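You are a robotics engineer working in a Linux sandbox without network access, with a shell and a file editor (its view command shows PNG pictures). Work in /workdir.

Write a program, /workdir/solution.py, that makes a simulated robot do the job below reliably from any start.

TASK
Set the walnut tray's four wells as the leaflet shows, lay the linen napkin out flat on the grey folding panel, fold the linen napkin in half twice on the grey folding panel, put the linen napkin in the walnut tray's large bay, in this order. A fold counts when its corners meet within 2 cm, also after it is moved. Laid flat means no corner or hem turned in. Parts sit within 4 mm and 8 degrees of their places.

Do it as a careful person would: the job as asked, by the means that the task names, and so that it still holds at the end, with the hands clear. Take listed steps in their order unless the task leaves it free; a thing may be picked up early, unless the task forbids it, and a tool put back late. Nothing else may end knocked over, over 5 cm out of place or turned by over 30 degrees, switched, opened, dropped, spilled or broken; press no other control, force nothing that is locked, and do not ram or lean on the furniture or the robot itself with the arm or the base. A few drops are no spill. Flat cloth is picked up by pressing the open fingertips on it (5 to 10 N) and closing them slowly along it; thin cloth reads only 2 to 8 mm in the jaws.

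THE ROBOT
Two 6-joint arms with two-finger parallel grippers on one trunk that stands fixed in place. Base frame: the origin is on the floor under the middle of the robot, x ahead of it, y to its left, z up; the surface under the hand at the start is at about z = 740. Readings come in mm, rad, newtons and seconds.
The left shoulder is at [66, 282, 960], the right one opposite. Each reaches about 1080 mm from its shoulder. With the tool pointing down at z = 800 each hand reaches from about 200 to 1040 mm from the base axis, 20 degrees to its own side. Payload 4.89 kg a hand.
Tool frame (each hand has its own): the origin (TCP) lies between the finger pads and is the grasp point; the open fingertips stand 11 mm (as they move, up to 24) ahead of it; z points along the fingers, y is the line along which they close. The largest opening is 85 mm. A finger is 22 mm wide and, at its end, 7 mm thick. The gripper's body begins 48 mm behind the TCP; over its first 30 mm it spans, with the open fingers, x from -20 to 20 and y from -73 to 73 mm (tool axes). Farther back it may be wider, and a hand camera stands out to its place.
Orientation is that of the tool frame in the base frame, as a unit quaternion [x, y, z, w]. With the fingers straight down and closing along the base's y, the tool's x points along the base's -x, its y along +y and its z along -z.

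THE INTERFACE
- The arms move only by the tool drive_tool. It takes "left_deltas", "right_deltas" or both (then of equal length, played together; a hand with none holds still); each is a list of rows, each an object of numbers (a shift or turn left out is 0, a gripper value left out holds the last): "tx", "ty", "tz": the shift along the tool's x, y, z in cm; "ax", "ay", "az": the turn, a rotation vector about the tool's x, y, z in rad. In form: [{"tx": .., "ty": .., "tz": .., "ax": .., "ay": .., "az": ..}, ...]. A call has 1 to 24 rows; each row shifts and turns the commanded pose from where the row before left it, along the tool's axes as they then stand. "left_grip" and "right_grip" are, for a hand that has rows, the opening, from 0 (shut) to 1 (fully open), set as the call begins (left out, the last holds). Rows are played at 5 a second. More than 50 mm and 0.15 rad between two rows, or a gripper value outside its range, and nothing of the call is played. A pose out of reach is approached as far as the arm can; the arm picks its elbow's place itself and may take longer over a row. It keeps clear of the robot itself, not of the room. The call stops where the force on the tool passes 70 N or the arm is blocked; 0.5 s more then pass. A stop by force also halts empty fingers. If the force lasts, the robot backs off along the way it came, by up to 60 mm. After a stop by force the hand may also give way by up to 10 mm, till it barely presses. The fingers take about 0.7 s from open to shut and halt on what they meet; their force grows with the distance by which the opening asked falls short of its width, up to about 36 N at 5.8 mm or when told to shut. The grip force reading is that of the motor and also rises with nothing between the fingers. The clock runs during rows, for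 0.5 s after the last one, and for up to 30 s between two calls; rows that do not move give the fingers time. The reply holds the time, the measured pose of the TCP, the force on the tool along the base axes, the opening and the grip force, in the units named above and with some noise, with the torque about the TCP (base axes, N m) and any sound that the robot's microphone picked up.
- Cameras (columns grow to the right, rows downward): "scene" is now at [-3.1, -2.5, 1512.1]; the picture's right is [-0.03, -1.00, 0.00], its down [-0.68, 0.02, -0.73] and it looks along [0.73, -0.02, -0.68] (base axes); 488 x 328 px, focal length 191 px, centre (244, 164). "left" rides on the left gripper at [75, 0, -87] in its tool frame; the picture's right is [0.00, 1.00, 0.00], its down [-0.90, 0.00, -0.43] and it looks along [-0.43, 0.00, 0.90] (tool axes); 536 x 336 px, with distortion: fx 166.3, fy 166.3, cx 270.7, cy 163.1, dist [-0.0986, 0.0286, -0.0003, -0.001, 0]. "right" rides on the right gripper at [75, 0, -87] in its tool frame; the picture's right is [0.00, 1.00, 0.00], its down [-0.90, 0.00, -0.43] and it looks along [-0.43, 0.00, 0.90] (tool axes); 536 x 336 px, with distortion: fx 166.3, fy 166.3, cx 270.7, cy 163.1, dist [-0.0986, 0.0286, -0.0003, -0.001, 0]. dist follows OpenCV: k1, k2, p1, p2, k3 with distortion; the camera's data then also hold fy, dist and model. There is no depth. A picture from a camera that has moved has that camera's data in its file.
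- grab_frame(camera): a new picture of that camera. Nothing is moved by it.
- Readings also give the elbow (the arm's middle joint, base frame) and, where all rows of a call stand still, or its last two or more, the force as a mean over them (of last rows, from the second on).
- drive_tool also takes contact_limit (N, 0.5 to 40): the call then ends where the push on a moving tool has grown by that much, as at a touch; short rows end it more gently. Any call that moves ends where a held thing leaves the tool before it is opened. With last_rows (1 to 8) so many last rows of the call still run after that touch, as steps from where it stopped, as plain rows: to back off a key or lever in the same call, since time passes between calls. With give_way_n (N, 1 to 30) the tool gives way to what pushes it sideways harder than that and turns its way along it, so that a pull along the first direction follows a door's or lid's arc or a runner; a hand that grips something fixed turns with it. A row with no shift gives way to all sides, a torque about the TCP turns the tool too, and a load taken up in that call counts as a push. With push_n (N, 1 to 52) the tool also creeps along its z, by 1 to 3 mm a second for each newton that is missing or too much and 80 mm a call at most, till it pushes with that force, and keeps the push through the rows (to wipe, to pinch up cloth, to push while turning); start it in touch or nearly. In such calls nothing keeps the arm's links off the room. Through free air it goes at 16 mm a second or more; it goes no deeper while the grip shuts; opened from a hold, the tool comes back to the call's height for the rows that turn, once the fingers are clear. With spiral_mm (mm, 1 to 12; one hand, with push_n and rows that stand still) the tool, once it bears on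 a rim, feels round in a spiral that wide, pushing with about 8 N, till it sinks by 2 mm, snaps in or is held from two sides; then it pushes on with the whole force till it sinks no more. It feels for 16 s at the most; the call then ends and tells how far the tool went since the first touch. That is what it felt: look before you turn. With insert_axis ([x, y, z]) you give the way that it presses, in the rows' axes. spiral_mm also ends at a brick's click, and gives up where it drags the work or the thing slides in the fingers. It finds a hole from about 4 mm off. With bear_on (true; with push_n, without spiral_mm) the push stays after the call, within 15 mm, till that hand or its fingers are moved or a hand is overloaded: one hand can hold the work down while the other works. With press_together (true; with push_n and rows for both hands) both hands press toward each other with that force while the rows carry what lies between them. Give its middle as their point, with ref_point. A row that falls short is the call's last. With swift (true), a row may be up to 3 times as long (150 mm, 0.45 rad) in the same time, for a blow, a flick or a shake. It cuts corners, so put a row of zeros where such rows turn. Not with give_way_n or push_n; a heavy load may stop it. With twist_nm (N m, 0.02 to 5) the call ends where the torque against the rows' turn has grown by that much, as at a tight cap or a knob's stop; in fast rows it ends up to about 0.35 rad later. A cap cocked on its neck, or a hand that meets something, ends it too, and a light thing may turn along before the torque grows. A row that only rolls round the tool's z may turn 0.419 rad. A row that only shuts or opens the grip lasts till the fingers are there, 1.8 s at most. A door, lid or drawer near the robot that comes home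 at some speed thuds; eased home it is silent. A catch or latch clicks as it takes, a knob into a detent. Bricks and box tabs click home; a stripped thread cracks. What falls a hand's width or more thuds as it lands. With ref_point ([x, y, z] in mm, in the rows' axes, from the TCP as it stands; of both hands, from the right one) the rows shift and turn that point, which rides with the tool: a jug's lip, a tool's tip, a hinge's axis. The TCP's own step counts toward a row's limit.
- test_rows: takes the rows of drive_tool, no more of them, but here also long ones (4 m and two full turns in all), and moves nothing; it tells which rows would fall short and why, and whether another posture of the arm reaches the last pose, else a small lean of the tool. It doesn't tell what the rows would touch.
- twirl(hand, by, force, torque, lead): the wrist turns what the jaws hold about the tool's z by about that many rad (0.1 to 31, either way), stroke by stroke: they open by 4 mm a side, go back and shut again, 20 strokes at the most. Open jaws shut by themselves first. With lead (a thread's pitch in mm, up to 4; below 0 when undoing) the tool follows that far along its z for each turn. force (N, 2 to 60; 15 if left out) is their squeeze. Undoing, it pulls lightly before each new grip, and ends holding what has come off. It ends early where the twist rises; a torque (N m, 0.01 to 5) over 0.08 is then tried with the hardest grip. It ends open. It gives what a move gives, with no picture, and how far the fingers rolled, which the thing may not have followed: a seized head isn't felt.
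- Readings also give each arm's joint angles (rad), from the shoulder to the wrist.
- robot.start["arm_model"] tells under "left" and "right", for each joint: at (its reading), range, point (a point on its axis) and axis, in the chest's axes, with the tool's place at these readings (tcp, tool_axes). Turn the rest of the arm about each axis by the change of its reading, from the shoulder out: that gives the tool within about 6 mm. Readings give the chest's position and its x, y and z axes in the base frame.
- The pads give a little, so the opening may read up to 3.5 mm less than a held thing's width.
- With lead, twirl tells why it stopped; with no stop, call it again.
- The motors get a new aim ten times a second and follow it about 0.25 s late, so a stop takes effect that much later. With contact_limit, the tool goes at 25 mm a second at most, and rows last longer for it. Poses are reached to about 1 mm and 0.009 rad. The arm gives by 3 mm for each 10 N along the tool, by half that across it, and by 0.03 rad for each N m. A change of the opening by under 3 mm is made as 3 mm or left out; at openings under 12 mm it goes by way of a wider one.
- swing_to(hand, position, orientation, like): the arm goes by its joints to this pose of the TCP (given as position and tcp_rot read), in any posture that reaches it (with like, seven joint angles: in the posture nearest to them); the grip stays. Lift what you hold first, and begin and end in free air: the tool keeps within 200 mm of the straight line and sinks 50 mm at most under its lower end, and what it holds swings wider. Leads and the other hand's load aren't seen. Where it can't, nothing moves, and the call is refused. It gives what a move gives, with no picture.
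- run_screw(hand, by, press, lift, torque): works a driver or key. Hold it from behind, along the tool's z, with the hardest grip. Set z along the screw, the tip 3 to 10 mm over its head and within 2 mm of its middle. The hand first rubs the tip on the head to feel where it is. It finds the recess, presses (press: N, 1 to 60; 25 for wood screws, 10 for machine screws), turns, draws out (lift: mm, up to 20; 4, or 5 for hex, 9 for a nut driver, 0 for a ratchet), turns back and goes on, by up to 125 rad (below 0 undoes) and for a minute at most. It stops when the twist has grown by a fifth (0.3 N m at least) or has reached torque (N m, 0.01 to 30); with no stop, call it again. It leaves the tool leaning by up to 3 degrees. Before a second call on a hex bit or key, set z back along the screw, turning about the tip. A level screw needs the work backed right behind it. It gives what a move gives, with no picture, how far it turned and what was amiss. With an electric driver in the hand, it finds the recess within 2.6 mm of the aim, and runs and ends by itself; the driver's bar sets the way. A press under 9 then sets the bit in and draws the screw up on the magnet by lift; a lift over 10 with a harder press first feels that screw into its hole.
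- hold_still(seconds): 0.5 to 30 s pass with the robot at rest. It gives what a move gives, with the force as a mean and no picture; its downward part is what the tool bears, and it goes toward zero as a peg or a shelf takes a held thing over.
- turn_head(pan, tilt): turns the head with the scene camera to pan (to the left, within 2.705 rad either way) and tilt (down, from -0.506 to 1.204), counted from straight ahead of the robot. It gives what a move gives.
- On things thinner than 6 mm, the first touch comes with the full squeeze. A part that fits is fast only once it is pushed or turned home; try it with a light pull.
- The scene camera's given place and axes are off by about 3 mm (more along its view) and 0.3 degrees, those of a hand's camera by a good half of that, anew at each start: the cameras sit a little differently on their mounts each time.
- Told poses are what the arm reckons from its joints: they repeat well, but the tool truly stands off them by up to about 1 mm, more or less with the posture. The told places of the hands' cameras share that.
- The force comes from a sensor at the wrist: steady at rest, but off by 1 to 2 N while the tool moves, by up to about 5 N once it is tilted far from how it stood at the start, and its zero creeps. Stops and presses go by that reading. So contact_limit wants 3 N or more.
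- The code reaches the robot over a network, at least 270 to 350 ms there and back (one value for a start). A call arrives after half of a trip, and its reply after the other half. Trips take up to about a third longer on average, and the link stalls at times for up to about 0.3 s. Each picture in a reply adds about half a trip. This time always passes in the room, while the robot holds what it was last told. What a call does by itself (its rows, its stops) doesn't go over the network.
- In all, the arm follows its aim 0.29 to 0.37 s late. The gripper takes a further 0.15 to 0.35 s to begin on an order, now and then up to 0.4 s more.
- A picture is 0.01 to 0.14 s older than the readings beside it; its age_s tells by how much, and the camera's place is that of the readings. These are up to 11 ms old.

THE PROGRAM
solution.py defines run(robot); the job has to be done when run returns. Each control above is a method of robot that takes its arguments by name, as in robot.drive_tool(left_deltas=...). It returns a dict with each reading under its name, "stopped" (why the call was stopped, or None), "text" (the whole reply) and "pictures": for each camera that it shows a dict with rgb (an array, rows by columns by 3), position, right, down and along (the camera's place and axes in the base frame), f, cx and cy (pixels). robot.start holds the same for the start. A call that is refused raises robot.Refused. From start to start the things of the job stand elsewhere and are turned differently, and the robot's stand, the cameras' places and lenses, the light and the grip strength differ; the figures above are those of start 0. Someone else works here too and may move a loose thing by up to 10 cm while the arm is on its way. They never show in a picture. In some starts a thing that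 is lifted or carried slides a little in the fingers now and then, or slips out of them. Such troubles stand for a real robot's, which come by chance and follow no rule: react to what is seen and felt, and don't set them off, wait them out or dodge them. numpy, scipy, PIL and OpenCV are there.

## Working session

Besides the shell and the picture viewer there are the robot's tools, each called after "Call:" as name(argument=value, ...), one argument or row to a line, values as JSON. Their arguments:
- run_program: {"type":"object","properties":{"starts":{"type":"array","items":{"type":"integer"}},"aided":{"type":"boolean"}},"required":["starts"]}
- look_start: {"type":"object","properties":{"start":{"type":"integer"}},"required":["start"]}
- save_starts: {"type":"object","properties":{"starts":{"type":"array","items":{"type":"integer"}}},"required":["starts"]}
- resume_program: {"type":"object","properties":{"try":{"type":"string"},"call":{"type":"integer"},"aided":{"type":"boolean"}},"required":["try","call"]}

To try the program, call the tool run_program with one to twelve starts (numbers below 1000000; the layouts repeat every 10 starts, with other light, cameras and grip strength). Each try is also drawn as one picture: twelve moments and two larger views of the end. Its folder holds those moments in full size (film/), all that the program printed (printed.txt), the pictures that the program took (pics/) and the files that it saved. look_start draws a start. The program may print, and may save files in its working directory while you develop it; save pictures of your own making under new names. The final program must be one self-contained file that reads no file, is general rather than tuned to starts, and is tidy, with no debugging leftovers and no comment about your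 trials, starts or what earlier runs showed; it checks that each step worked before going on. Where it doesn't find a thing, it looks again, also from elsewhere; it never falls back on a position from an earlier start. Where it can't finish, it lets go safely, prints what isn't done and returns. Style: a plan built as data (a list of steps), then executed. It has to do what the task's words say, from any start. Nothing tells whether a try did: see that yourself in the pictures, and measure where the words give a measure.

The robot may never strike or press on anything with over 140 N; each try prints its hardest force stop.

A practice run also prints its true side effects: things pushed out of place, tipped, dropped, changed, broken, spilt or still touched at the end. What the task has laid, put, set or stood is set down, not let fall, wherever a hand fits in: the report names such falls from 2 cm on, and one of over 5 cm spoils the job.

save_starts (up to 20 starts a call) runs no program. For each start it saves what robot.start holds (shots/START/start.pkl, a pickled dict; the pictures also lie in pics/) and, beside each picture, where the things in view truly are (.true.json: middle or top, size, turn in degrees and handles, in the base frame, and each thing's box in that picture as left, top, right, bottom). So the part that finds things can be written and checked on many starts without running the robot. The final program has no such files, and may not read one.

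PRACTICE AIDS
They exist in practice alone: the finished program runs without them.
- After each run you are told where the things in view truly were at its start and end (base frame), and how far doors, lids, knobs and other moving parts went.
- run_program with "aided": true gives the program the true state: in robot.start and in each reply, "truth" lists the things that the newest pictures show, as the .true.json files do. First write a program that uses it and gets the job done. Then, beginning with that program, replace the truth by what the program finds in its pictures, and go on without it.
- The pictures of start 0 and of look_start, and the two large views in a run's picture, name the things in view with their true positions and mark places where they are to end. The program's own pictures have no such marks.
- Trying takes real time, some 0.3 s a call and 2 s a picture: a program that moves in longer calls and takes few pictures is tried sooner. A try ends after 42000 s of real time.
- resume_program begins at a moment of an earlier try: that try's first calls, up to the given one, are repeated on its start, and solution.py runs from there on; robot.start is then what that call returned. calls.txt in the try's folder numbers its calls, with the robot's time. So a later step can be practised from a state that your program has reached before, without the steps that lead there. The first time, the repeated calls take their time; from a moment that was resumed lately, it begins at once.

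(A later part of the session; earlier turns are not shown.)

```bash
cd /workdir && sed -n 1,520p solution.py
```

```text
"""Plate a cafe gourmand: desserts into the tray's wells, then a twice-folded napkin into its bay.

Lengths are in mm, angles in degrees, all in the robot's base frame.
"""
import contextlib
import itertools
import math
from collections import namedtuple

import cv2
import numpy as np
from scipy import ndimage, optimize
from scipy.spatial.transform import Rotation

LEFT, RIGHT = HANDS = ("left", "right")
TABLE = 740.0
UP = np.array([0.0, 0.0, 1.0])
FULLY_OPEN = 85.0
LIGHTEST_HOLD = 0.35
FARTHEST = 1000.0
CAMERA_ON_TOOL = np.array([75.0, 0.0, -87.0])
GRIPPER_COLOUR = np.array([1.01, 1.0, 1.04])
SHOULDER = {LEFT: np.array([60.0, 420.0, 960.0]), RIGHT: np.array([60.0, -420.0, 960.0])}
REST = {LEFT: (600.0, 400.0, 980.0), RIGHT: (600.0, -480.0, 980.0)}


class Trouble(Exception):
    """A step did not work."""


# ---------------------------------------------------------------- geometry

Pose = namedtuple("Pose", "at axes")


def unit(v):
    return np.asarray(v, float) / np.linalg.norm(v)


def heading(v):
    return math.degrees(math.atan2(v[1], v[0]))


def toward(angle):
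    return np.array([math.cos(math.radians(angle)), math.sin(math.radians(angle))])


def across(v):
    """The vector a quarter turn to the left of v."""
    return np.array([-v[1], v[0]])


def wrapped(angle):
    return (angle + 180.0) % 360.0 - 180.0


def gap(a, b):
    return float(np.linalg.norm(np.asarray(a, float)[:2] - np.asarray(b, float)[:2]))


def point(xy, z):
    """Points with the x and y of xy at the height z."""
    xy = np.asarray(xy, float)[..., :2]
    return np.concatenate([xy, np.broadcast_to(z, xy.shape[:-1])[..., None]], -1)


def tipped(axes, lean, to):
    """These tool axes with the fingers leaning by that much more toward the heading to."""
    return Rotation.from_rotvec(point(-across(toward(to)), 0.0) * math.radians(lean)).as_matrix() @ axes


def tool_axes(yaw, lean=0.0):
    """Fingers down and leaning toward yaw, the camera on the opposite side."""
    return tipped(Rotation.from_euler("z", yaw, degrees=True).as_matrix() @ np.diag([-1.0, 1.0, -1.0]), lean, yaw)


def finger_length(opening):
    """How far the fingertips stand ahead of the TCP."""
    return 24.0 - 13.0 * (opening / FULLY_OPEN) ** 2.6


def posture(hand, pose):
    """The span from shoulder to wrist and the roll of the last joint that a pose asks for."""
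    along = pose.axes[:, 2]
    wrist = pose.at - 242.0 * along - SHOULDER[hand]
    swing = math.degrees(math.asin(min(1.0, 134.0 / math.hypot(wrist[0], wrist[1]))))
    side = point(across(toward(heading(wrist) + (swing if hand == LEFT else -swing))), 0.0)
    link = unit(np.cross(along, side))
    ahead = -pose.axes[:, 0]
    roll = math.degrees(math.atan2(np.cross(link, ahead) @ -along, link @ ahead))
    return float(np.linalg.norm(wrist - side * (wrist @ side) - 100.0 * link)), roll


def reaches(hand, pose, span_limit=798.0):
    span, roll = posture(hand, pose)
    return span < span_limit and abs(roll) < 160.0


def can_hold(hand, pose):
    return reaches(hand, pose) and reaches(hand, raised(pose, 75.0))


def vantage(hand, xy, z, yaw=None):
    """A pose with the camera over xy, or short of it where the arm does not reach.

    The hand faces ahead; given a yaw, it faces as near to that as lets it reach.
    """
    inward = unit(SHOULDER[hand][:2] - xy[:2])
    yaws = [0.0] if yaw is None else [yaw + turn for turn in sorted(range(-170, 181, 10), key=abs)]
    for short, axes in itertools.product(np.arange(0.0, 600.0, 15.0), map(tool_axes, yaws)):
        pose = Pose(point(xy[:2] + short * inward, z) - axes @ CAMERA_ON_TOOL, axes)
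        if reaches(hand, pose) and pose.at[0] < FARTHEST:
            return pose
    raise Trouble("no place to look from")


def raised(pose, by):
    return Pose(pose.at + by * UP, pose.axes)


def shifted(pose, by):
    return Pose(pose.at + point(by, 0.0), pose.axes)


def advanced(pose, by):
    return Pose(pose.at + by * pose.axes[:, 2], pose.axes)


def at_height(pose, z):
    return Pose(point(pose.at, z), pose.axes)


# ---------------------------------------------------------------- the robot

def white_balanced(rgb):
    """A hand camera's picture without its colour cast, judged by the gripper's body at the lower edge."""
    middle = rgb.shape[1] // 2
    body = rgb[-45:-5, middle - 28:middle + 28].mean(axis=(0, 1)) / GRIPPER_COLOUR
    return rgb * np.clip((body[1] / body) ** 0.8, 0.8, 1.25).astype(np.float32)


class View:
    """One picture with the camera that took it."""

    def __init__(self, picture, shift=(0.0, 0.0, 0.0)):
        self.rgb = white_balanced(np.asarray(picture["rgb"], np.float32))
        self.origin = np.array(picture["position"], float) + shift
        self.axes = np.array([picture["right"], picture["down"], picture["along"]], float)
        self.focal = np.array([picture["f"], picture.get("fy") or picture["f"]])
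        self.centre = np.array([picture["cx"], picture["cy"]], float)
        self.dist = np.zeros(5) if picture.get("dist") is None else np.array(picture["dist"], float)

    def pixels(self, points):
        local = (np.asarray(points, float) - self.origin) @ self.axes.T
        x, y = np.moveaxis(local[..., :2] / np.maximum(local[..., 2:], 1e-3), -1, 0)
        r2 = np.minimum(x * x + y * y, 25.0)
        k1, k2, p1, p2, k3 = self.dist
        radial = 1 + r2 * (k1 + r2 * (k2 + r2 * k3))
        bent = np.stack([x * radial + 2 * p1 * x * y + p2 * (r2 + 2 * x * x),
                         y * radial + 2 * p2 * x * y + p1 * (r2 + 2 * y * y)], -1)
        return bent * self.focal + self.centre


class Rig:
    """The two arms and their cameras."""

    def __init__(self, robot):
        self.robot = robot
        self.readings = robot.start
        self.mount_error = {hand: np.zeros(3) for hand in HANDS}

    def pose(self, hand):
        return Pose(np.array(self.readings[hand + "_position"], float),
                    Rotation.from_quat(self.readings[hand + "_tcp_rot"]).as_matrix())

    def poses(self, hands):
        return {hand: self.pose(hand) for hand in hands}

    def opening(self, hand):
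        return self.readings[hand + "_opening"]

    def squeeze(self, hand):
        return self.readings[hand + "_gripper_force"]

    def grips(self, hand):
        return self.squeeze(hand) > LIGHTEST_HOLD

    def force(self, hand):
        return np.array(self.readings[hand + "_contact_force"], float)

    def _play(self, rows, grip, how):
        """Play rows for one or both hands; gives the reason for a stop, or None."""
        count = len(next(iter(rows.values())))
        for first in range(0, count, 24):
            call = {hand + "_deltas": rows[hand][first:first + 24] for hand in rows}
            if grip is not None and first == 0:
                call.update({hand + "_grip": min(grip / FULLY_OPEN, 1.0) for hand in rows})
            self.readings = self.robot.drive_tool(**call, **how)
            if self.readings["stopped"]:
                return self.readings["stopped"]
        return None

    @staticmethod
    def _turn(hand, start, end):
        """The turn between two poses, the way round that keeps the last joint within its range."""
        turn = Rotation.from_matrix(start.axes.T @ end.axes).as_rotvec()
        if abs(posture(hand, end)[1] - posture(hand, start)[1] + math.degrees(turn[2])) > 180.0:
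            turn = turn - 2 * math.pi * unit(turn)
        return turn

    def _waypoints(self, stations, step):
        """Straight lines from where the hands are through the stations, cut into rows."""
        points = [self.poses(stations[0])]
        for station in stations:
            here = points[-1]
            turns = {hand: self._turn(hand, here[hand], station[hand]) for hand in here}
            count = math.ceil(max(max(np.linalg.norm(station[hand].at - here[hand].at) / step,
                                      np.linalg.norm(turns[hand]) / 0.145, 1.0) for hand in here))
            points += [{hand: Pose(at + share * (station[hand].at - at),
                                   axes @ Rotation.from_rotvec(share * turns[hand]).as_matrix())
                        for hand, (at, axes) in here.items()} for share in np.arange(1, count + 1) / count]
        return points

    @staticmethod
    def _row(start, end):
        turn = Rotation.from_matrix(start.axes.T @ end.axes).as_rotvec()
        values = [*(start.axes.T @ (end.at - start.at) / 10.0), *turn]
        return dict(zip(("tx", "ty", "tz", "ax", "ay", "az"), map(float, values)))

    def follow(self, stations, step=45.0, grip=None, settle=0, holds=lambda: True, **how):
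        """Go through stations, each a {hand: pose}, in rows of at most step mm. Gives the reason for a stop, or None.

        The robot also stops when something merely brushes off the fingers; the move then goes on if holds() says so.
        """
        for _ in range(5):
            points = self._waypoints(stations, step)
            rows = {hand: [self._row(a[hand], b[hand]) for a, b in zip(points, points[1:])] + [{}] * settle
                    for hand in points[0]}
            stop = self._play(rows, grip, how)
            if not stop or "left the tool" not in stop or not holds():
                break
            off = [sum(np.linalg.norm(list(self._row(self.pose(hand), pose).values()) * np.repeat([1.0, 10.0], 3))
                       for hand, pose in there.items()) for there in points[:-1]]
            stations, step = points[int(np.argmin(off)) + 1:], step + 0.1
        return stop

    def move(self, hand, *poses, **how):
        return self.follow([{hand: pose} for pose in poses], **how)

    def stay(self, hands, rows, grip=None, **how):
        return self._play({hand: [{}] * rows for hand in hands}, grip, how)

    def travel(self, goals, clear=880.0, **how):
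        """Take empty hands to {hand: pose}, crossing no lower than the height clear."""
        def lifted(poses):
            return {hand: at_height(pose, max(pose.at[2], clear)) for hand, pose in poses.items()}
        here = self.poses(goals)
        if min(pose.at[2] for pose in here.values()) < clear - 30.0:
            self.follow([lifted(here)])
        low = min(pose.at[2] for pose in goals.values()) < clear
        stop = self.follow([lifted(goals), goals] if low else [goals], **how)
        if stop:
            raise Trouble(f"the arm was stopped on its way: {stop}")

    def rest(self, *hands):
        away = {hand: Pose(np.array(REST[hand]), tool_axes(0.0)) for hand in hands
                if np.linalg.norm(self.pose(hand).at - REST[hand]) > 20.0}
        if away:
            self.travel(away, grip=FULLY_OPEN)

    def picture(self, hand):
        return self.robot.grab_frame(camera=hand)["pictures"][hand]

    def view(self, hand):
        return View(self.picture(hand), self.pose(hand).axes @ self.mount_error[hand])

    def look_down(self, hand, xy, z, yaw=None):
        """Bring the hand's camera to the height z over xy, or as near to that as it gets, and take a view."""
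        self.travel({hand: vantage(hand, xy, z, yaw)}, clear=min(z - 90.0, 880.0), grip=FULLY_OPEN)
        return self.view(hand)


# ---------------------------------------------------------------- seeing

class Colours:
    """Sampled colours as brightness and as log ratios of red and of blue to green."""

    def __init__(self, rgb):
        red, green, blue = np.moveaxis(np.maximum(np.nan_to_num(rgb), 0.0) + 4.0, -1, 0)
        self.seen = np.isfinite(rgb[..., 0])
        self.light, self.glow = (red + green + blue) / 3.0, red - blue
        self.red, self.blue = np.log(red / green), np.log(blue / green)
        self.warmth, self.hue = self.red - self.blue, self.red + 0.5 * self.blue
        self.neutral = self.seen & (abs(self.red) < 0.17) & (abs(self.blue) < 0.2)
        self.table = (self.red < -0.15) & (self.blue > 0.15)
        self.wood = (self.red > 0.12) & (self.blue < 0.03) & (self.blue > -0.45)
        self.orange = (self.red > 0.12) & (self.blue < -0.3)
        self.linen = self.orange & (self.blue < -1.35 * self.red)
        self.green = (self.red < -0.07) & (self.blue < -0.28)
        self.pink = (self.red > 0.28) & (self.blue > 0.08)


def sample(view, points):
    """The picture's colours at points of the room, NaN outside the picture."""
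    pixels = view.pixels(points).astype(np.float32)
    grid = pixels.reshape(-1, pixels.shape[-2], 2)
    rgb = cv2.remap(view.rgb, grid[..., 0], grid[..., 1], cv2.INTER_LINEAR,
                    borderMode=cv2.BORDER_CONSTANT, borderValue=(np.nan,) * 3)
    return rgb.reshape(*pixels.shape[:-1], 3)


class Chart(Colours):
    """A picture redrawn as seen from straight above, true to scale at the height z."""

    def __init__(self, view, low, high, z, cell):
        self.low, self.cell = np.array(low, float), cell
        self.xy = np.stack(np.meshgrid(np.arange(low[0], high[0], cell), np.arange(low[1], high[1], cell),
                                       indexing="ij"), -1)
        super().__init__(sample(view, point(self.xy, z)))

    def ring_mean(self, values, inner, outer):
        """The mean of values over a ring round every cell."""
        half = int(outer / self.cell) + 1
        radius = np.hypot(*np.mgrid[-half:half + 1, -half:half + 1]) * self.cell
        ring = ((radius >= inner) & (radius <= outer)).astype(np.float32)
        return cv2.filter2D(values.astype(np.float32), -1, ring / ring.sum(), borderType=cv2.BORDER_CONSTANT)

    def all_round(self, values, radius, count=16):
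        """The values at that distance from every cell, one layer for each direction."""
        return np.array([ndimage.shift(values, step / self.cell, order=1, mode="nearest")
                         for step in circle((0.0, 0.0), radius, count)])

    def largest(self, mask, speck):
        """The largest patch of a mask with its holes filled, ignoring whatever is narrower than speck."""
        size = max(int(speck / self.cell), 1)
        labels, count = ndimage.label(ndimage.binary_opening(mask, np.ones((size, size))))
        if not count:
            return np.zeros_like(mask)
        return ndimage.binary_fill_holes(labels == 1 + np.argmax(np.bincount(labels.ravel())[1:]))

    def area(self, mask):
        return mask.sum() * self.cell ** 2


WORKTOP = (520.0, -860.0), (1060.0, 600.0)


def circle(centre, radii, count=48):
    angles = np.linspace(0.0, 2 * math.pi, count, endpoint=False)
    return np.asarray(centre)[:2] + np.multiply.outer(radii, np.stack([np.cos(angles), np.sin(angles)], -1))


def best_near(cost, start, steps):
    """The minimum of cost near start, for first steps of the given sizes."""
    start = np.asarray(start, float)
    simplex = np.vstack([start, start + np.diag(steps)])
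    return optimize.minimize(cost, start, method="Nelder-Mead",
                             options={"initial_simplex": simplex, "xatol": 0.03, "fatol": 1e-4}).x


def tumbler_likeness(chart):
    inside, rim, outside = (chart.all_round(chart.light, radius) + 1.0 for radius in (18.0, 26.0, 33.0))
    hollow, edged = (np.clip(8.0 * (1.0 - darker / rim), -0.5, 1.0).mean(axis=0) for darker in (inside, outside))
    plain = np.clip(5.0 * chart.ring_mean(chart.neutral, 0, 27) - 3.5, 0.0, 1.0)
    return np.maximum(hollow, 0.0) ** 2 * np.clip(edged / 0.7, 0.0, 1.0) * plain


def mousse_likeness(chart):
    berry = np.minimum(chart.ring_mean(chart.red > 0.35, 0, 11) / 0.2, 1.0)
    cream = chart.neutral & (chart.light > 0.75 * ndimage.maximum_filter(chart.light, int(50 / chart.cell)))
    rim = np.clip(chart.ring_mean(cream, 13, 19) - 0.4 * chart.ring_mean(cream, 24, 30), 0.0, 1.0)
    return 1.2 * berry * rim ** 2


def cake_likeness(chart):
    top = chart.ring_mean(chart.light, 3, 11) + 1.0
    crust = np.clip(4.0 * (top - chart.ring_mean(chart.light, 15, 19)) / top, 0.0, 1.0)
    crust *= np.clip(chart.ring_mean(chart.red > 0.15, 11, 17) / 0.85, 0.0, 1.0) ** 3
    crust *= np.clip(2.2 - 4.0 * chart.ring_mean(chart.linen, 11, 17), 0.0, 1.0)
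    return crust * (chart.ring_mean(chart.orange, 0, 11) - 2.0 * chart.ring_mean(chart.orange, 24, 32))


def macaron_likeness(colour):
    def likeness(chart):
        shell = getattr(chart, colour)
        return chart.ring_mean(shell, 0, 21) - 0.5 * chart.ring_mean(shell, 24, 30)
    return likeness


# grips: ever narrower openings, tried till it is held with the force hold; tips: the fingertips' height over its foot;
# play: how far off the middle it can stand in its well; face and rings: the height and radii of what shows its middle
Dessert = namedtuple("Dessert", "name width height grips hold tips play face rings likeness")
CAKE_GRIPS = tuple(np.arange(39.2, 36.5, -0.4))
MACARON_GRIPS = tuple(np.arange(43.8, 42.1, -0.2))
TUMBLER = Dessert("espresso tumbler", 56.0, 56.0, (50.0,), 10.0, 24.0, 2.6, 56.0, (20.0, 30.0), tumbler_likeness)
MOUSSE = Dessert("mousse glass", 46.0, 52.0, (40.0,), 10.0, 18.0, 2.4, 41.0, (15.0, 24.0), mousse_likeness)
CAKE = Dessert("fluted cake", 40.0, 41.0, CAKE_GRIPS, 1.1, 10.0, 3.2, 38.0, (4.0, 19.0), cake_likeness)
PISTACHIO = Dessert("pistachio macaron", 44.0, 23.0, MACARON_GRIPS, 1.3, 7.0, 2.8, 18.0, (18.0, 24.0),
                    macaron_likeness("green"))
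RASPBERRY = PISTACHIO._replace(name="raspberry macaron", likeness=macaron_likeness("pink"))
DESSERTS = TUMBLER, MOUSSE, CAKE, PISTACHIO, RASPBERRY


def spot(view, dessert, foot=TABLE + 2.5, near=None, within=150.0):
    """Where a dessert stands upright in the picture, or None."""
    box = WORKTOP if near is None else (near[:2] - within - 40.0, near[:2] + within + 40.0)
    chart = Chart(view, *box, foot + dessert.face, 2.0 if near is None else 1.5)
    likeness = dessert.likeness(chart) * (chart.ring_mean(chart.seen, 0, 24) > 0.9)
    if near is not None:
        away = np.linalg.norm(chart.xy - near[:2], axis=-1)
        likeness = np.where((likeness > 0.5) & (away < within), likeness + 0.002 * (within - away), 0.0)
    best = np.unravel_index(np.argmax(likeness), likeness.shape)
    return chart.xy[best] if likeness[best] > 0.5 else None


def middle(view, dessert, guess, foot):
    """The point near guess round which the dessert, seen from above, looks alike on all sides.

    The cake's glaze glints, so only its hue counts.
    """
    radii = np.arange(*dessert.rings, 0.7)

    def unevenness(xy):
        rgb = np.nan_to_num(sample(view, point(circle(xy, radii), foot + dessert.face)))
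        looks = 100.0 * Colours(rgb).hue if dessert is CAKE else rgb
        return np.abs(looks - np.median(looks, axis=1, keepdims=True)).mean()
    start = min((guess + np.array(step) for step in itertools.product((-2.0, 0.0, 2.0), repeat=2)), key=unevenness)
    return best_near(unevenness, start, (1.0, 1.0))


def cake_slant(view, top, foot):
    """Which way and how much the cake leans. Seen from above, its dark flank shows wider on the other side."""
    hue = Colours(sample(view, point(circle(top, np.arange(15.0, 26.0, 0.5)), foot + CAKE.face))).hue
    flank = np.clip((hue - np.median(hue[-1])) / 0.08 - 0.3, 0.0, 1.0).sum(axis=0)
    return 0.1 * (view.origin[:2] - top) - (flank[:, None] * circle((0.0, 0.0), 1.0)).mean(axis=0)


def slate_share(view, xy, dessert, panel):
    """How much of the ground round a dessert, seen from above, is the slate."""
    above = view.origin[2] - TABLE
    ring = circle(xy, dessert.width / 2 * above / (above - dessert.height) + 5.0)
    ground = Colours(sample(view, point(ring, TABLE + 2.5)))
    return np.mean(~ground.table & (ring[:, 1] > panel[1][1] + 4.0) & (ring[:, 0] > panel[0][0] - 30.0))


class Tray(namedtuple("Tray", "x y turn")):
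    """The tray's place. In its own axes the wells run along +u, left to right, and the bay lies toward +v."""

    HALF = np.array([128.0, 154.0])
    BAY_FROM, BAY_MIDDLE, BAY_HALF = -80.0, (0.0, 38.0), (118.0, 106.0)
    FLOOR, BOARD, RIM = TABLE + 7.0, TABLE + 11.0, TABLE + 17.0
    WELLS = np.array([[-93.5, -117.5], [-29.0, -117.5], [32.5, -117.5], [93.5, -117.5]])
    WELL_RADII = 21.7, 22.7, 22.9, 24.2

    def place(self, uv):
        u = toward(self.turn)
        return np.array(self[:2]) + np.asarray(uv, float) @ np.array([u, across(u)])

    def local(self, xy):
        u = toward(self.turn)
        return (np.asarray(xy, float)[..., :2] - self[:2]) @ np.array([u, across(u)]).T

    def corners(self):
        return self.place(self.HALF * np.array([[-1, -1], [1, -1], [1, 1], [-1, 1]]))

    def shifts(self, reach, step):
        """The tray at the places of a grid round this one."""
        steps = np.arange(-reach, reach + step / 2, step)
        return [Tray(self.x + dx, self.y + dy, self.turn) for dx, dy in itertools.product(steps, repeat=2)]

    def _beside_outline(self, view, width):
        """The picture's colours that far inside and outside the tray's outline."""
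        share = np.linspace(-0.95, 0.95, 50)
        normals = np.repeat([[1.0, 0.0], [-1.0, 0.0], [0.0, 1.0], [0.0, -1.0]], len(share), axis=0)
        edge = (normals + np.tile(share, 4)[:, None] * abs(normals[:, ::-1])) * self.HALF
        wall_shows = np.sum((self.local(view.origin) - edge) * normals, -1) > 0.0
        z = np.where(wall_shows, TABLE, np.where(edge[:, 1] > self.BAY_FROM, self.RIM, self.BOARD))
        return [Colours(sample(view, point(self.place(edge + side * normals), z))) for side in (-width, width)]

    def shows_in(self, view):
        """Whether the picture shows the tray at this place."""
        inner, outer = self._beside_outline(view, 7.0)
        agreeing, against = np.sum(inner.wood & outer.seen & ~outer.wood), np.sum(outer.wood | inner.table)
        return agreeing > max(20, 2.4 * against)

    def outline_fit(self, view, width=1.5):
        """How well the tray's outline parts wood from ground in the picture."""
        inner, outer = self._beside_outline(view, width)
        step = np.clip(inner.warmth, -0.3, 0.4) - np.clip(outer.warmth, -0.3, 0.4)
        usable = inner.seen & outer.seen & ~(inner.neutral & outer.neutral & (inner.light + outer.light < 150.0))
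        return np.sum(step * usable) / max(usable.sum(), 60)

    def wells_fit(self, view, wells=range(4), width=0.8):
        """How well the rims of these wells show in the picture."""
        total = 0.0
        for well in wells:
            radii = self.WELL_RADII[well] + np.array([-width, width])
            rim = Colours(sample(view, point(circle(self.place(self.WELLS[well]), radii), self.BOARD)))
            step = np.clip(np.log(rim.light[1] / rim.light[0]), -0.08, 0.15)
            total += np.mean(step * rim.seen.all(axis=0) * (rim.warmth.min(axis=0) > 0.15))
        return total / 4.0

    def fitted(self, view, wells=()):
        """This place adjusted to the picture, by the outline and the given empty wells."""
        def misfit(p):
            return -Tray(*p).outline_fit(view) - 2.0 * Tray(*p).wells_fit(view, wells)
        rough = self
        for width in (8.0, 3.0):
            rough = best_near(lambda p: -Tray(*p).outline_fit(view, width), rough, (width, width, width / 3))
        return Tray(*min((best_near(misfit, start, (1.0, 1.0, 0.4)) for start in (self, rough)), key=misfit))

    def followed(self, view):
        """Where the tray is now, if it has been shifted by a hand's breadth or less."""
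        likeliest = sorted(self.shifts(120.0, 10.0), key=lambda tray: -tray.outline_fit(view, 8.0))[:4]
        return max((tray.fitted(view) for tray in likeliest), key=lambda tray: tray.outline_fit(view, 3.0))


def find_tray(view, like=None):
    """The tray's place in a picture that shows it whole, or None. With like, the turn nearest to that one."""
    chart = Chart(view, *WORKTOP, Tray.BOARD, 3.0)
```

Call:
run_program(
  starts=[774,775,776,777,778,779,780,781,782,783,784,785],
)

```text
start 774: the program ran to its end; ended at 717 s after 352 calls; force stops 0; side effects: none; picture: runs/057_start774/film.png
truly, at the start (base frame, mm): walnut tray middle [831.0, -428.0, 748.0], turned 103.0 degrees; espresso tumbler middle [789.0, 310.0, 773.0], turned 23.0 degrees; mousse glass middle [645.0, 137.0, 771.0], turned 39.0 degrees; fluted cake middle [797.0, 220.0, 765.0], turned 148.0 degrees; pistachio macaron middle [643.0, 223.0, 756.0], turned 111.0 degrees; raspberry macaron middle [724.0, 409.0, 751.0], turned 125.0 degrees; linen napkin middle [983.0, 324.0, 749.0], its own corners [[999.0, 182.0, 741.0], [868.0, 201.0, 742.0], [905.0, 474.0, 741.0], [1053.0, 450.0, 741.0]], 48% lying open; grey folding panel top [830.0, -100.0, 740.0], turned 0.0 degrees; walnut tray's large bay top [794.0, -437.0, 747.0], turned 103.0 degrees; slate platter middle [716.0, 220.0, 742.0], turned -95.0 degrees
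truly, at the end (base frame, mm): walnut tray middle [831.0, -428.0, 748.0], turned 103.0 degrees; espresso tumbler middle [966.0, -494.0, 775.0], turned 22.0 degrees; mousse glass middle [953.0, -432.0, 773.0], turned 43.0 degrees; fluted cake middle [939.0, -370.0, 767.0], turned 147.0 degrees; pistachio macaron middle [926.0, -311.0, 758.0], turned 111.0 degrees; raspberry macaron middle [926.0, -311.0, 781.0], turned 124.0 degrees; linen napkin middle [780.0, -443.0, 750.0], its own corners [[723.0, -534.0, 754.0], [725.0, -533.0, 755.0], [723.0, -527.0, 753.0], [729.0, -537.0, 749.0]], 26% lying open; grey folding panel top [830.0, -100.0, 740.0], turned 0.0 degrees; walnut tray's large bay top [794.0, -437.0, 747.0], turned 103.0 degrees; slate platter middle [726.0, 229.0, 742.0], turned -100.0 degrees
All steps are done.

start 775: the program ran to its end; ended at 703 s after 375 calls; force stops 0; side effects: none; picture: runs/057_start775/film.png
truly, at the start (base frame, mm): walnut tray middle [811.0, -616.0, 748.0], turned 164.0 degrees; espresso tumbler middle [720.0, 334.0, 768.0], turned 173.0 degrees; mousse glass middle [609.0, -87.0, 766.0], turned 150.0 degrees; fluted cake middle [707.0, 234.0, 764.0], turned -36.0 degrees; pistachio macaron middle [858.0, 271.0, 751.0], turned -173.0 degrees; raspberry macaron middle [648.0, 72.0, 756.0], turned 34.0 degrees; linen napkin middle [978.0, 216.0, 748.0], its own corners [[1019.0, 77.0, 741.0], [892.0, 69.0, 742.0], [875.0, 354.0, 741.0], [1034.0, 354.0, 741.0]], 49% lying open; grey folding panel top [830.0, -200.0, 740.0], turned 0.0 degrees; walnut tray's large bay top [800.0, -653.0, 747.0], turned 164.0 degrees; slate platter middle [717.0, 121.0, 742.0], turned -89.0 degrees
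truly, at the end (base frame, mm): walnut tray middle [811.0, -616.0, 748.0], turned 164.0 degrees; espresso tumbler middle [932.0, -527.0, 775.0], turned 174.0 degrees; mousse glass middle [872.0, -510.0, 773.0], turned 150.0 degrees; fluted cake middle [811.0, -493.0, 767.0], turned -30.0 degrees; pistachio macaron middle [751.0, -475.0, 758.0], turned -175.0 degrees; raspberry macaron middle [751.0, -475.0, 781.0], turned 34.0 degrees; linen napkin middle [789.0, -663.0, 750.0], its own corners [[698.0, -719.0, 755.0], [701.0, -717.0, 755.0], [701.0, -710.0, 753.0], [701.0, -722.0, 751.0]], 26% lying open; grey folding panel top [830.0, -200.0, 740.0], turned 0.0 degrees; walnut tray's large bay top [800.0, -653.0, 747.0], turned 164.0 degrees; slate platter middle [727.0, 130.0, 742.0], turned -95.0 degrees
All steps are done.

start 776: the program ran to its end; ended at 736 s after 362 calls; force stops 0; side effects: none; picture: runs/057_start776/film.png
truly, at the start (base frame, mm): walnut tray middle [848.0, -434.0, 748.0], turned -95.0 degrees; espresso tumbler middle [689.0, 170.0, 773.0], turned -63.0 degrees; mousse glass middle [649.0, 73.0, 771.0], turned -56.0 degrees; fluted cake middle [645.0, 261.0, 760.0], turned 33.0 degrees; pistachio macaron middle [768.0, 23.0, 756.0], turned 18.0 degrees; raspberry macaron middle [715.0, 279.0, 751.0], turned 82.0 degrees; linen napkin middle [1011.0, 180.0, 751.0], its own corners [[1025.0, 38.0, 741.0], [896.0, 54.0, 742.0], [937.0, 335.0, 741.0], [1088.0, 306.0, 742.0]], 47% lying open; grey folding panel top [830.0, -200.0, 740.0], turned 0.0 degrees; walnut tray's large bay top [886.0, -438.0, 747.0], turned -95.0 degrees; slate platter middle [723.0, 110.0, 742.0], turned -89.0 degrees
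truly, at the end (base frame, mm): walnut tray middle [860.0, -365.0, 748.0], turned -92.0 degrees; espresso tumbler middle [747.0, -267.0, 775.0], turned -63.0 degrees; mousse glass middle [744.0, -331.0, 773.0], turned -55.0 degrees; fluted cake middle [742.0, -392.0, 767.0], turned 33.0 degrees; pistachio macaron middle [739.0, -453.0, 758.0], turned 18.0 degrees; raspberry macaron middle [739.0, -453.0, 781.0], turned 81.0 degrees; linen napkin middle [900.0, -371.0, 749.0], its own corners [[821.0, -445.0, 751.0], [824.0, -441.0, 754.0], [823.0, -437.0, 753.0], [824.0, -447.0, 748.0]], 26% lying open; grey folding panel top [830.0, -200.0, 740.0], turned 0.0 degrees; walnut tray's large bay top [898.0, -367.0, 747.0], turned -92.0 degrees; slate platter middle [733.0, 119.0, 742.0], turned -94.0 degrees
All steps are done.

start 777: the program ran to its end; ended at 726 s after 382 calls; force stops 0; side effects: none; picture: runs/057_start777/film.png
truly, at the start (base frame, mm): walnut tray middle [810.0, -435.0, 748.0], turned -41.0 degrees; espresso tumbler middle [857.0, 275.0, 768.0], turned -41.0 degrees; mousse glass middle [633.0, 32.0, 769.0], turned 148.0 degrees; fluted cake middle [757.0, 32.0, 765.0], turned 88.0 degrees; pistachio macaron middle [604.0, 108.0, 754.0], turned -10.0 degrees; raspberry macaron middle [753.0, 128.0, 756.0], turned 7.0 degrees; linen napkin middle [999.0, 136.0, 748.0], its own corners [[973.0, 1.0, 741.0], [862.0, 36.0, 742.0], [950.0, 297.0, 741.0], [1085.0, 242.0, 741.0]], 48% lying open; grey folding panel top [830.0, -200.0, 740.0], turned 0.0 degrees; walnut tray's large bay top [835.0, -406.0, 747.0], turned -41.0 degrees; slate platter middle [716.0, 140.0, 742.0], turned -94.0 degrees
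truly, at the end (base frame, mm): walnut tray middle [811.0, -437.0, 748.0], turned -40.0 degrees; espresso tumbler middle [664.0, -466.0, 775.0], turned -41.0 degrees; mousse glass middle [712.0, -509.0, 773.0], turned 142.0 degrees; fluted cake middle [759.0, -548.0, 767.0], turned 91.0 degrees; pistachio macaron middle [806.0, -586.0, 758.0], turned -7.0 degrees; raspberry macaron middle [806.0, -587.0, 781.0], turned 9.0 degrees; linen napkin middle [838.0, -408.0, 750.0], its own corners [[848.0, -518.0, 749.0], [843.0, -509.0, 755.0], [844.0, -508.0, 756.0], [851.0, -515.0, 748.0]], 26% lying open; grey folding panel top [830.0, -200.0, 740.0], turned 0.0 degrees; walnut tray's large bay top [836.0, -408.0, 747.0], turned -40.0 degrees; slate platter middle [716.0, 140.0, 742.0], turned -94.0 degrees
All steps are done.

start 778: the program ran to its end; ended at 717 s after 363 calls; force stops 0; side effects: none; picture: runs/057_start778/film.png
truly, at the start (base frame, mm): walnut tray middle [816.0, -458.0, 748.0], turned 109.0 degrees; espresso tumbler middle [789.0, 337.0, 773.0], turned -90.0 degrees; mousse glass middle [599.0, 54.0, 766.0], turned 38.0 degrees; fluted cake middle [695.0, 462.0, 760.0], turned 17.0 degrees; pistachio macaron middle [692.0, 348.0, 756.0], turned -86.0 degrees; raspberry macaron middle [627.0, 279.0, 755.0], turned 132.0 degrees; linen napkin middle [982.0, 348.0, 749.0], its own corners [[939.0, 210.0, 741.0], [831.0, 276.0, 741.0], [968.0, 517.0, 741.0], [1094.0, 436.0, 741.0]], 48% lying open; grey folding panel top [830.0, -50.0, 740.0], turned 0.0 degrees; walnut tray's large bay top [780.0, -470.0, 747.0], turned 109.0 degrees; slate platter middle [730.0, 272.0, 742.0], turned -90.0 degrees
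truly, at the end (base frame, mm): walnut tray middle [816.0, -458.0, 748.0], turned 109.0 degrees; espresso tumbler middle [957.0, -509.0, 775.0], turned -90.0 degrees; mousse glass middle [937.0, -448.0, 773.0], turned 38.0 degrees; fluted cake middle [917.0, -389.0, 767.0], turned 16.0 degrees; pistachio macaron middle [899.0, -331.0, 758.0], turned -83.0 degrees; raspberry macaron middle [898.0, -331.0, 781.0], turned 135.0 degrees; linen napkin middle [768.0, -476.0, 750.0], its own corners [[720.0, -576.0, 750.0], [719.0, -565.0, 756.0], [720.0, -566.0, 757.0], [722.0, -575.0, 749.0]], 26% lying open; grey folding panel top [830.0, -50.0, 740.0], turned 0.0 degrees; walnut tray's large bay top [780.0, -470.0, 747.0], turned 109.0 degrees; slate platter middle [744.0, 273.0, 742.0], turned -90.0 degrees
All steps are done.

start 779: the program ran to its end; ended at 822 s after 400 calls; force stops 0; side effects: none; picture: runs/057_start779/film.png
truly, at the start (base frame, mm): walnut tray middle [842.0, -484.0, 748.0], turned 113.0 degrees; espresso tumbler middle [660.0, 376.0, 772.0], turned 55.0 degrees; mousse glass middle [790.0, 420.0, 766.0], turned -88.0 degrees; fluted cake middle [619.0, 277.0, 764.0], turned -73.0 degrees; pistachio macaron middle [748.0, 249.0, 756.0], turned -48.0 degrees; raspberry macaron middle [638.0, 191.0, 756.0], turned 59.0 degrees; linen napkin middle [1016.0, 359.0, 750.0], its own corners [[1024.0, 215.0, 741.0], [899.0, 247.0, 741.0], [954.0, 509.0, 768.0], [1092.0, 484.0, 741.0]], 43% lying open; grey folding panel top [830.0, -50.0, 740.0], turned 0.0 degrees; walnut tray's large bay top [807.0, -499.0, 747.0], turned 113.0 degrees; slate platter middle [728.0, 264.0, 742.0], turned -92.0 degrees
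truly, at the end (base frame, mm): walnut tray middle [842.0, -484.0, 748.0], turned 113.0 degrees; espresso tumbler middle [987.0, -523.0, 775.0], turned 53.0 degrees; mousse glass middle [961.0, -464.0, 773.0], turned -88.0 degrees; fluted cake middle [938.0, -408.0, 767.0], turned -75.0 degrees; pistachio macaron middle [914.0, -352.0, 758.0], turned -48.0 degrees; raspberry macaron middle [913.0, -352.0, 781.0], turned 59.0 degrees; linen napkin middle [795.0, -506.0, 750.0], its own corners [[757.0, -606.0, 756.0], [759.0, -602.0, 756.0], [755.0, -598.0, 754.0], [763.0, -607.0, 749.0]], 26% lying open; grey folding panel top [830.0, -50.0, 740.0], turned 0.0 degrees; walnut tray's large bay top [807.0, -499.0, 747.0], turned 113.0 degrees; slate platter middle [741.0, 274.0, 742.0], turned -98.0 degrees
All steps are done.

start 780: the program ran to its end; ended at 728 s after 375 calls; force stops 0; side effects: none; picture: runs/057_start780/film.png
truly, at the start (base frame, mm): walnut tray middle [814.0, -429.0, 748.0], turned 92.0 degrees; espresso tumbler middle [742.0, 311.0, 773.0], turned -92.0 degrees; mousse glass middle [641.0, 291.0, 771.0], turned -137.0 degrees; fluted cake middle [738.0, 148.0, 765.0], turned -48.0 degrees; pistachio macaron middle [805.0, 165.0, 756.0], turned -179.0 degrees; raspberry macaron middle [764.0, 431.0, 751.0], turned -95.0 degrees; linen napkin middle [1008.0, 349.0, 749.0], its own corners [[986.0, 214.0, 741.0], [872.0, 244.0, 742.0], [1000.0, 499.0, 777.0], [1082.0, 463.0, 741.0]], 45% lying open; grey folding panel top [830.0, -100.0, 740.0], turned 0.0 degrees; walnut tray's large bay top [776.0, -431.0, 747.0], turned 92.0 degrees; slate platter middle [730.0, 215.0, 742.0], turned -90.0 degrees
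truly, at the end (base frame, mm): walnut tray middle [814.0, -429.0, 748.0], turned 92.0 degrees; espresso tumbler middle [935.0, -519.0, 775.0], turned -92.0 degrees; mousse glass middle [932.0, -455.0, 773.0], turned -137.0 degrees; fluted cake middle [930.0, -393.0, 767.0], turned -48.0 degrees; pistachio macaron middle [929.0, -333.0, 758.0], turned -178.0 degrees; raspberry macaron middle [928.0, -333.0, 781.0], turned -96.0 degrees; linen napkin middle [759.0, -434.0, 750.0], its own corners [[686.0, -516.0, 751.0], [690.0, -511.0, 755.0], [690.0, -507.0, 754.0], [691.0, -517.0, 749.0]], 26% lying open; grey folding panel top [830.0, -100.0, 740.0], turned 0.0 degrees; walnut tray's large bay top [776.0, -431.0, 747.0], turned 92.0 degrees; slate platter middle [743.0, 214.0, 742.0], turned -90.0 degrees
All steps are done.

start 781: the program ran to its end; ended at 204 s after 109 calls; force stops 0; side effects: gourmand mousse broken; picture: runs/057_start781/film.png
truly, at the start (base frame, mm): walnut tray middle [846.0, -443.0, 748.0], turned -48.0 degrees; espresso tumbler middle [787.0, 299.0, 768.0], turned -165.0 degrees; mousse glass middle [602.0, 34.0, 769.0], turned 90.0 degrees; fluted cake middle [635.0, 100.0, 765.0], turned -130.0 degrees; pistachio macaron middle [720.0, 43.0, 756.0], turned -65.0 degrees; raspberry macaron middle [702.0, 174.0, 756.0], turned -157.0 degrees; linen napkin middle [991.0, 209.0, 748.0], its own corners [[961.0, 67.0, 741.0], [845.0, 124.0, 742.0], [969.0, 378.0, 741.0], [1105.0, 307.0, 741.0]], 48% lying open; grey folding panel top [830.0, -200.0, 740.0], turned 0.0 degrees; walnut tray's large bay top [874.0, -417.0, 747.0], turned -48.0 degrees; slate platter middle [718.0, 116.0, 742.0], turned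 -94.0 degrees
truly, at the end (base frame, mm): walnut tray middle [848.0, -530.0, 748.0], turned -48.0 degrees; espresso tumbler middle [696.0, -540.0, 775.0], turned -168.0 degrees; mousse glass middle [2213.0, 4995.0, -60022.0], turned 84.0 degrees; fluted cake middle [562.0, 31.0, 765.0], turned 161.0 degrees; pistachio macaron middle [539.0, -69.0, 756.0], turned -134.0 degrees; raspberry macaron middle [655.0, -5.0, 756.0], turned 134.0 degrees; linen napkin middle [991.0, 209.0, 748.0], its own corners [[961.0, 67.0, 741.0], [845.0, 124.0, 742.0], [969.0, 378.0, 741.0], [1105.0, 307.0, 741.0]], 48% lying open; grey folding panel top [830.0, -200.0, 740.0], turned 0.0 degrees; walnut tray's large bay top [876.0, -505.0, 747.0], turned -48.0 degrees
Stopped: the mousse glass is nowhere seen standing. Not done: set the mousse glass in well 2; set the fluted cake in well 3; set the pistachio macaron in well 4; set the raspberry macaron in well 4; look over the wells; see that the panel is still clear; lay the napkin out flat on the panel; fold the napkin in half; fold the napkin in half again; put the napkin in the large bay; put the tray back; look over the wells once more

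start 782: the program ran to its end; ended at 689 s after 346 calls; force stops 0; side effects: none; picture: runs/057_start782/film.png
truly, at the start (base frame, mm): walnut tray middle [864.0, -445.0, 748.0], turned 147.0 degrees; espresso tumbler middle [759.0, 170.0, 773.0], turned -72.0 degrees; mousse glass middle [687.0, 55.0, 771.0], turned -111.0 degrees; fluted cake middle [657.0, 146.0, 765.0], turned 28.0 degrees; pistachio macaron middle [782.0, 32.0, 756.0], turned -172.0 degrees; raspberry macaron middle [762.0, 287.0, 751.0], turned -29.0 degrees; linen napkin middle [960.0, 204.0, 749.0], its own corners [[986.0, 64.0, 741.0], [855.0, 73.0, 743.0], [875.0, 351.0, 741.0], [1062.0, 333.0, 741.0]], 47% lying open; grey folding panel top [830.0, -200.0, 740.0], turned 0.0 degrees; walnut tray's large bay top [844.0, -476.0, 747.0], turned 147.0 degrees; slate platter middle [717.0, 128.0, 742.0], turned -89.0 degrees
truly, at the end (base frame, mm): walnut tray middle [867.0, -444.0, 748.0], turned 146.0 degrees; espresso tumbler middle [1009.0, -397.0, 775.0], turned -73.0 degrees; mousse glass middle [957.0, -362.0, 773.0], turned -112.0 degrees; fluted cake middle [904.0, -326.0, 767.0], turned 27.0 degrees; pistachio macaron middle [854.0, -294.0, 758.0], turned -172.0 degrees; raspberry macaron middle [854.0, -294.0, 781.0], turned -30.0 degrees; linen napkin middle [843.0, -487.0, 750.0], its own corners [[866.0, -593.0, 755.0], [858.0, -589.0, 755.0], [858.0, -588.0, 756.0], [871.0, -591.0, 748.0]], 26% lying open; grey folding panel top [830.0, -200.0, 740.0], turned 0.0 degrees; walnut tray's large bay top [846.0, -476.0, 747.0], turned 146.0 degrees; slate platter middle [731.0, 127.0, 742.0], turned -89.0 degrees
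All steps are done.

start 783: the program ran to its end; ended at 737 s after 391 calls; force stops 0; side effects: none; picture: runs/057_start783/film.png
truly, at the start (base frame, mm): walnut tray middle [772.0, -373.0, 748.0], turned -165.0 degrees; espresso tumbler middle [630.0, 159.0, 773.0], turned -65.0 degrees; mousse glass middle [868.0, 385.0, 766.0], turned -80.0 degrees; fluted cake middle [795.0, 299.0, 765.0], turned -19.0 degrees; pistachio macaron middle [800.0, 197.0, 756.0], turned 2.0 degrees; raspberry macaron middle [770.0, 423.0, 751.0], turned -126.0 degrees; linen napkin middle [999.0, 253.0, 750.0], its own corners [[973.0, 112.0, 741.0], [855.0, 163.0, 742.0], [1002.0, 404.0, 778.0], [1095.0, 357.0, 741.0]], 44% lying open; grey folding panel top [830.0, -100.0, 740.0], turned 0.0 degrees; walnut tray's large bay top [782.0, -410.0, 747.0], turned -165.0 degrees; slate platter middle [715.0, 230.0, 742.0], turned -90.0 degrees
truly, at the end (base frame, mm): walnut tray middle [772.0, -410.0, 748.0], turned -165.0 degrees; espresso tumbler middle [832.0, -272.0, 775.0], turned -64.0 degrees; mousse glass middle [771.0, -288.0, 773.0], turned -81.0 degrees; fluted cake middle [709.0, -305.0, 767.0], turned -19.0 degrees; pistachio macaron middle [650.0, -321.0, 758.0], turned 3.0 degrees; raspberry macaron middle [650.0, -321.0, 781.0], turned -125.0 degrees; linen napkin middle [783.0, -457.0, 750.0], its own corners [[729.0, -554.0, 753.0], [729.0, -543.0, 756.0], [731.0, -544.0, 757.0], [734.0, -553.0, 750.0]], 26% lying open; grey folding panel top [830.0, -100.0, 740.0], turned 0.0 degrees; walnut tray's large bay top [782.0, -447.0, 747.0], turned -165.0 degrees; slate platter middle [715.0, 230.0, 742.0], turned -90.0 degrees
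All steps are done.

start 784: the program ran to its end; ended at 710 s after 387 calls; force stops 0; side effects: gourmand canele broken; picture: runs/057_start784/film.png
truly, at the start (base frame, mm): walnut tray middle [831.0, -428.0, 748.0], turned 103.0 degrees; espresso tumbler middle [789.0, 310.0, 773.0], turned 23.0 degrees; mousse glass middle [645.0, 137.0, 771.0], turned 39.0 degrees; fluted cake middle [797.0, 220.0, 765.0], turned 148.0 degrees; pistachio macaron middle [643.0, 223.0, 756.0], turned 111.0 degrees; raspberry macaron middle [724.0, 409.0, 751.0], turned 125.0 degrees; linen napkin middle [983.0, 324.0, 749.0], its own corners [[999.0, 182.0, 741.0], [868.0, 201.0, 742.0], [905.0, 474.0, 741.0], [1053.0, 450.0, 741.0]], 48% lying open; grey folding panel top [830.0, -100.0, 740.0], turned 0.0 degrees; walnut tray's large bay top [794.0, -437.0, 747.0], turned 103.0 degrees; slate platter middle [716.0, 220.0, 742.0], turned -95.0 degrees
truly, at the end (base frame, mm): walnut tray middle [831.0, -428.0, 748.0], turned 103.0 degrees; espresso tumbler middle [966.0, -494.0, 775.0], turned 23.0 degrees; mousse glass middle [953.0, -430.0, 773.0], turned 44.0 degrees; fluted cake middle [940.0, -371.0, 767.0], turned 148.0 degrees; pistachio macaron middle [927.0, -311.0, 758.0], turned 112.0 degrees; raspberry macaron middle [926.0, -311.0, 781.0], turned 123.0 degrees; linen napkin middle [782.0, -446.0, 750.0], its own corners [[723.0, -536.0, 754.0], [726.0, -536.0, 756.0], [725.0, -530.0, 754.0], [729.0, -537.0, 749.0]], 26% lying open; grey folding panel top [830.0, -100.0, 740.0], turned 0.0 degrees; walnut tray's large bay top [794.0, -437.0, 747.0], turned 103.0 degrees; slate platter middle [726.0, 229.0, 742.0], turned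 -100.0 degrees
All steps are done.

start 785: the program ran to its end; ended at 733 s after 376 calls; force stops 0; side effects: none; picture: runs/057_start785/film.png
truly, at the start (base frame, mm): walnut tray middle [811.0, -616.0, 748.0], turned 164.0 degrees; espresso tumbler middle [720.0, 334.0, 768.0], turned 173.0 degrees; mousse glass middle [609.0, -87.0, 766.0], turned 150.0 degrees; fluted cake middle [707.0, 234.0, 764.0], turned -36.0 degrees; pistachio macaron middle [858.0, 271.0, 751.0], turned -173.0 degrees; raspberry macaron middle [648.0, 72.0, 756.0], turned 34.0 degrees; linen napkin middle [978.0, 216.0, 748.0], its own corners [[1019.0, 77.0, 741.0], [892.0, 69.0, 742.0], [875.0, 354.0, 741.0], [1034.0, 354.0, 741.0]], 49% lying open; grey folding panel top [830.0, -200.0, 740.0], turned 0.0 degrees; walnut tray's large bay top [800.0, -653.0, 747.0], turned 164.0 degrees; slate platter middle [717.0, 121.0, 742.0], turned -89.0 degrees
truly, at the end (base frame, mm): walnut tray middle [811.0, -616.0, 748.0], turned 164.0 degrees; espresso tumbler middle [931.0, -529.0, 775.0], turned 163.0 degrees; mousse glass middle [870.0, -511.0, 773.0], turned 150.0 degrees; fluted cake middle [811.0, -493.0, 767.0], turned -56.0 degrees; pistachio macaron middle [751.0, -476.0, 758.0], turned -174.0 degrees; raspberry macaron middle [751.0, -477.0, 781.0], turned 34.0 degrees; linen napkin middle [791.0, -662.0, 750.0], its own corners [[696.0, -717.0, 754.0], [703.0, -710.0, 754.0], [702.0, -708.0, 754.0], [699.0, -720.0, 751.0]], 26% lying open; grey folding panel top [830.0, -200.0, 740.0], turned 0.0 degrees; walnut tray's large bay top [800.0, -653.0, 747.0], turned 164.0 degrees; slate platter middle [726.0, 130.0, 742.0], turned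 -95.0 degrees
All steps are done.
```

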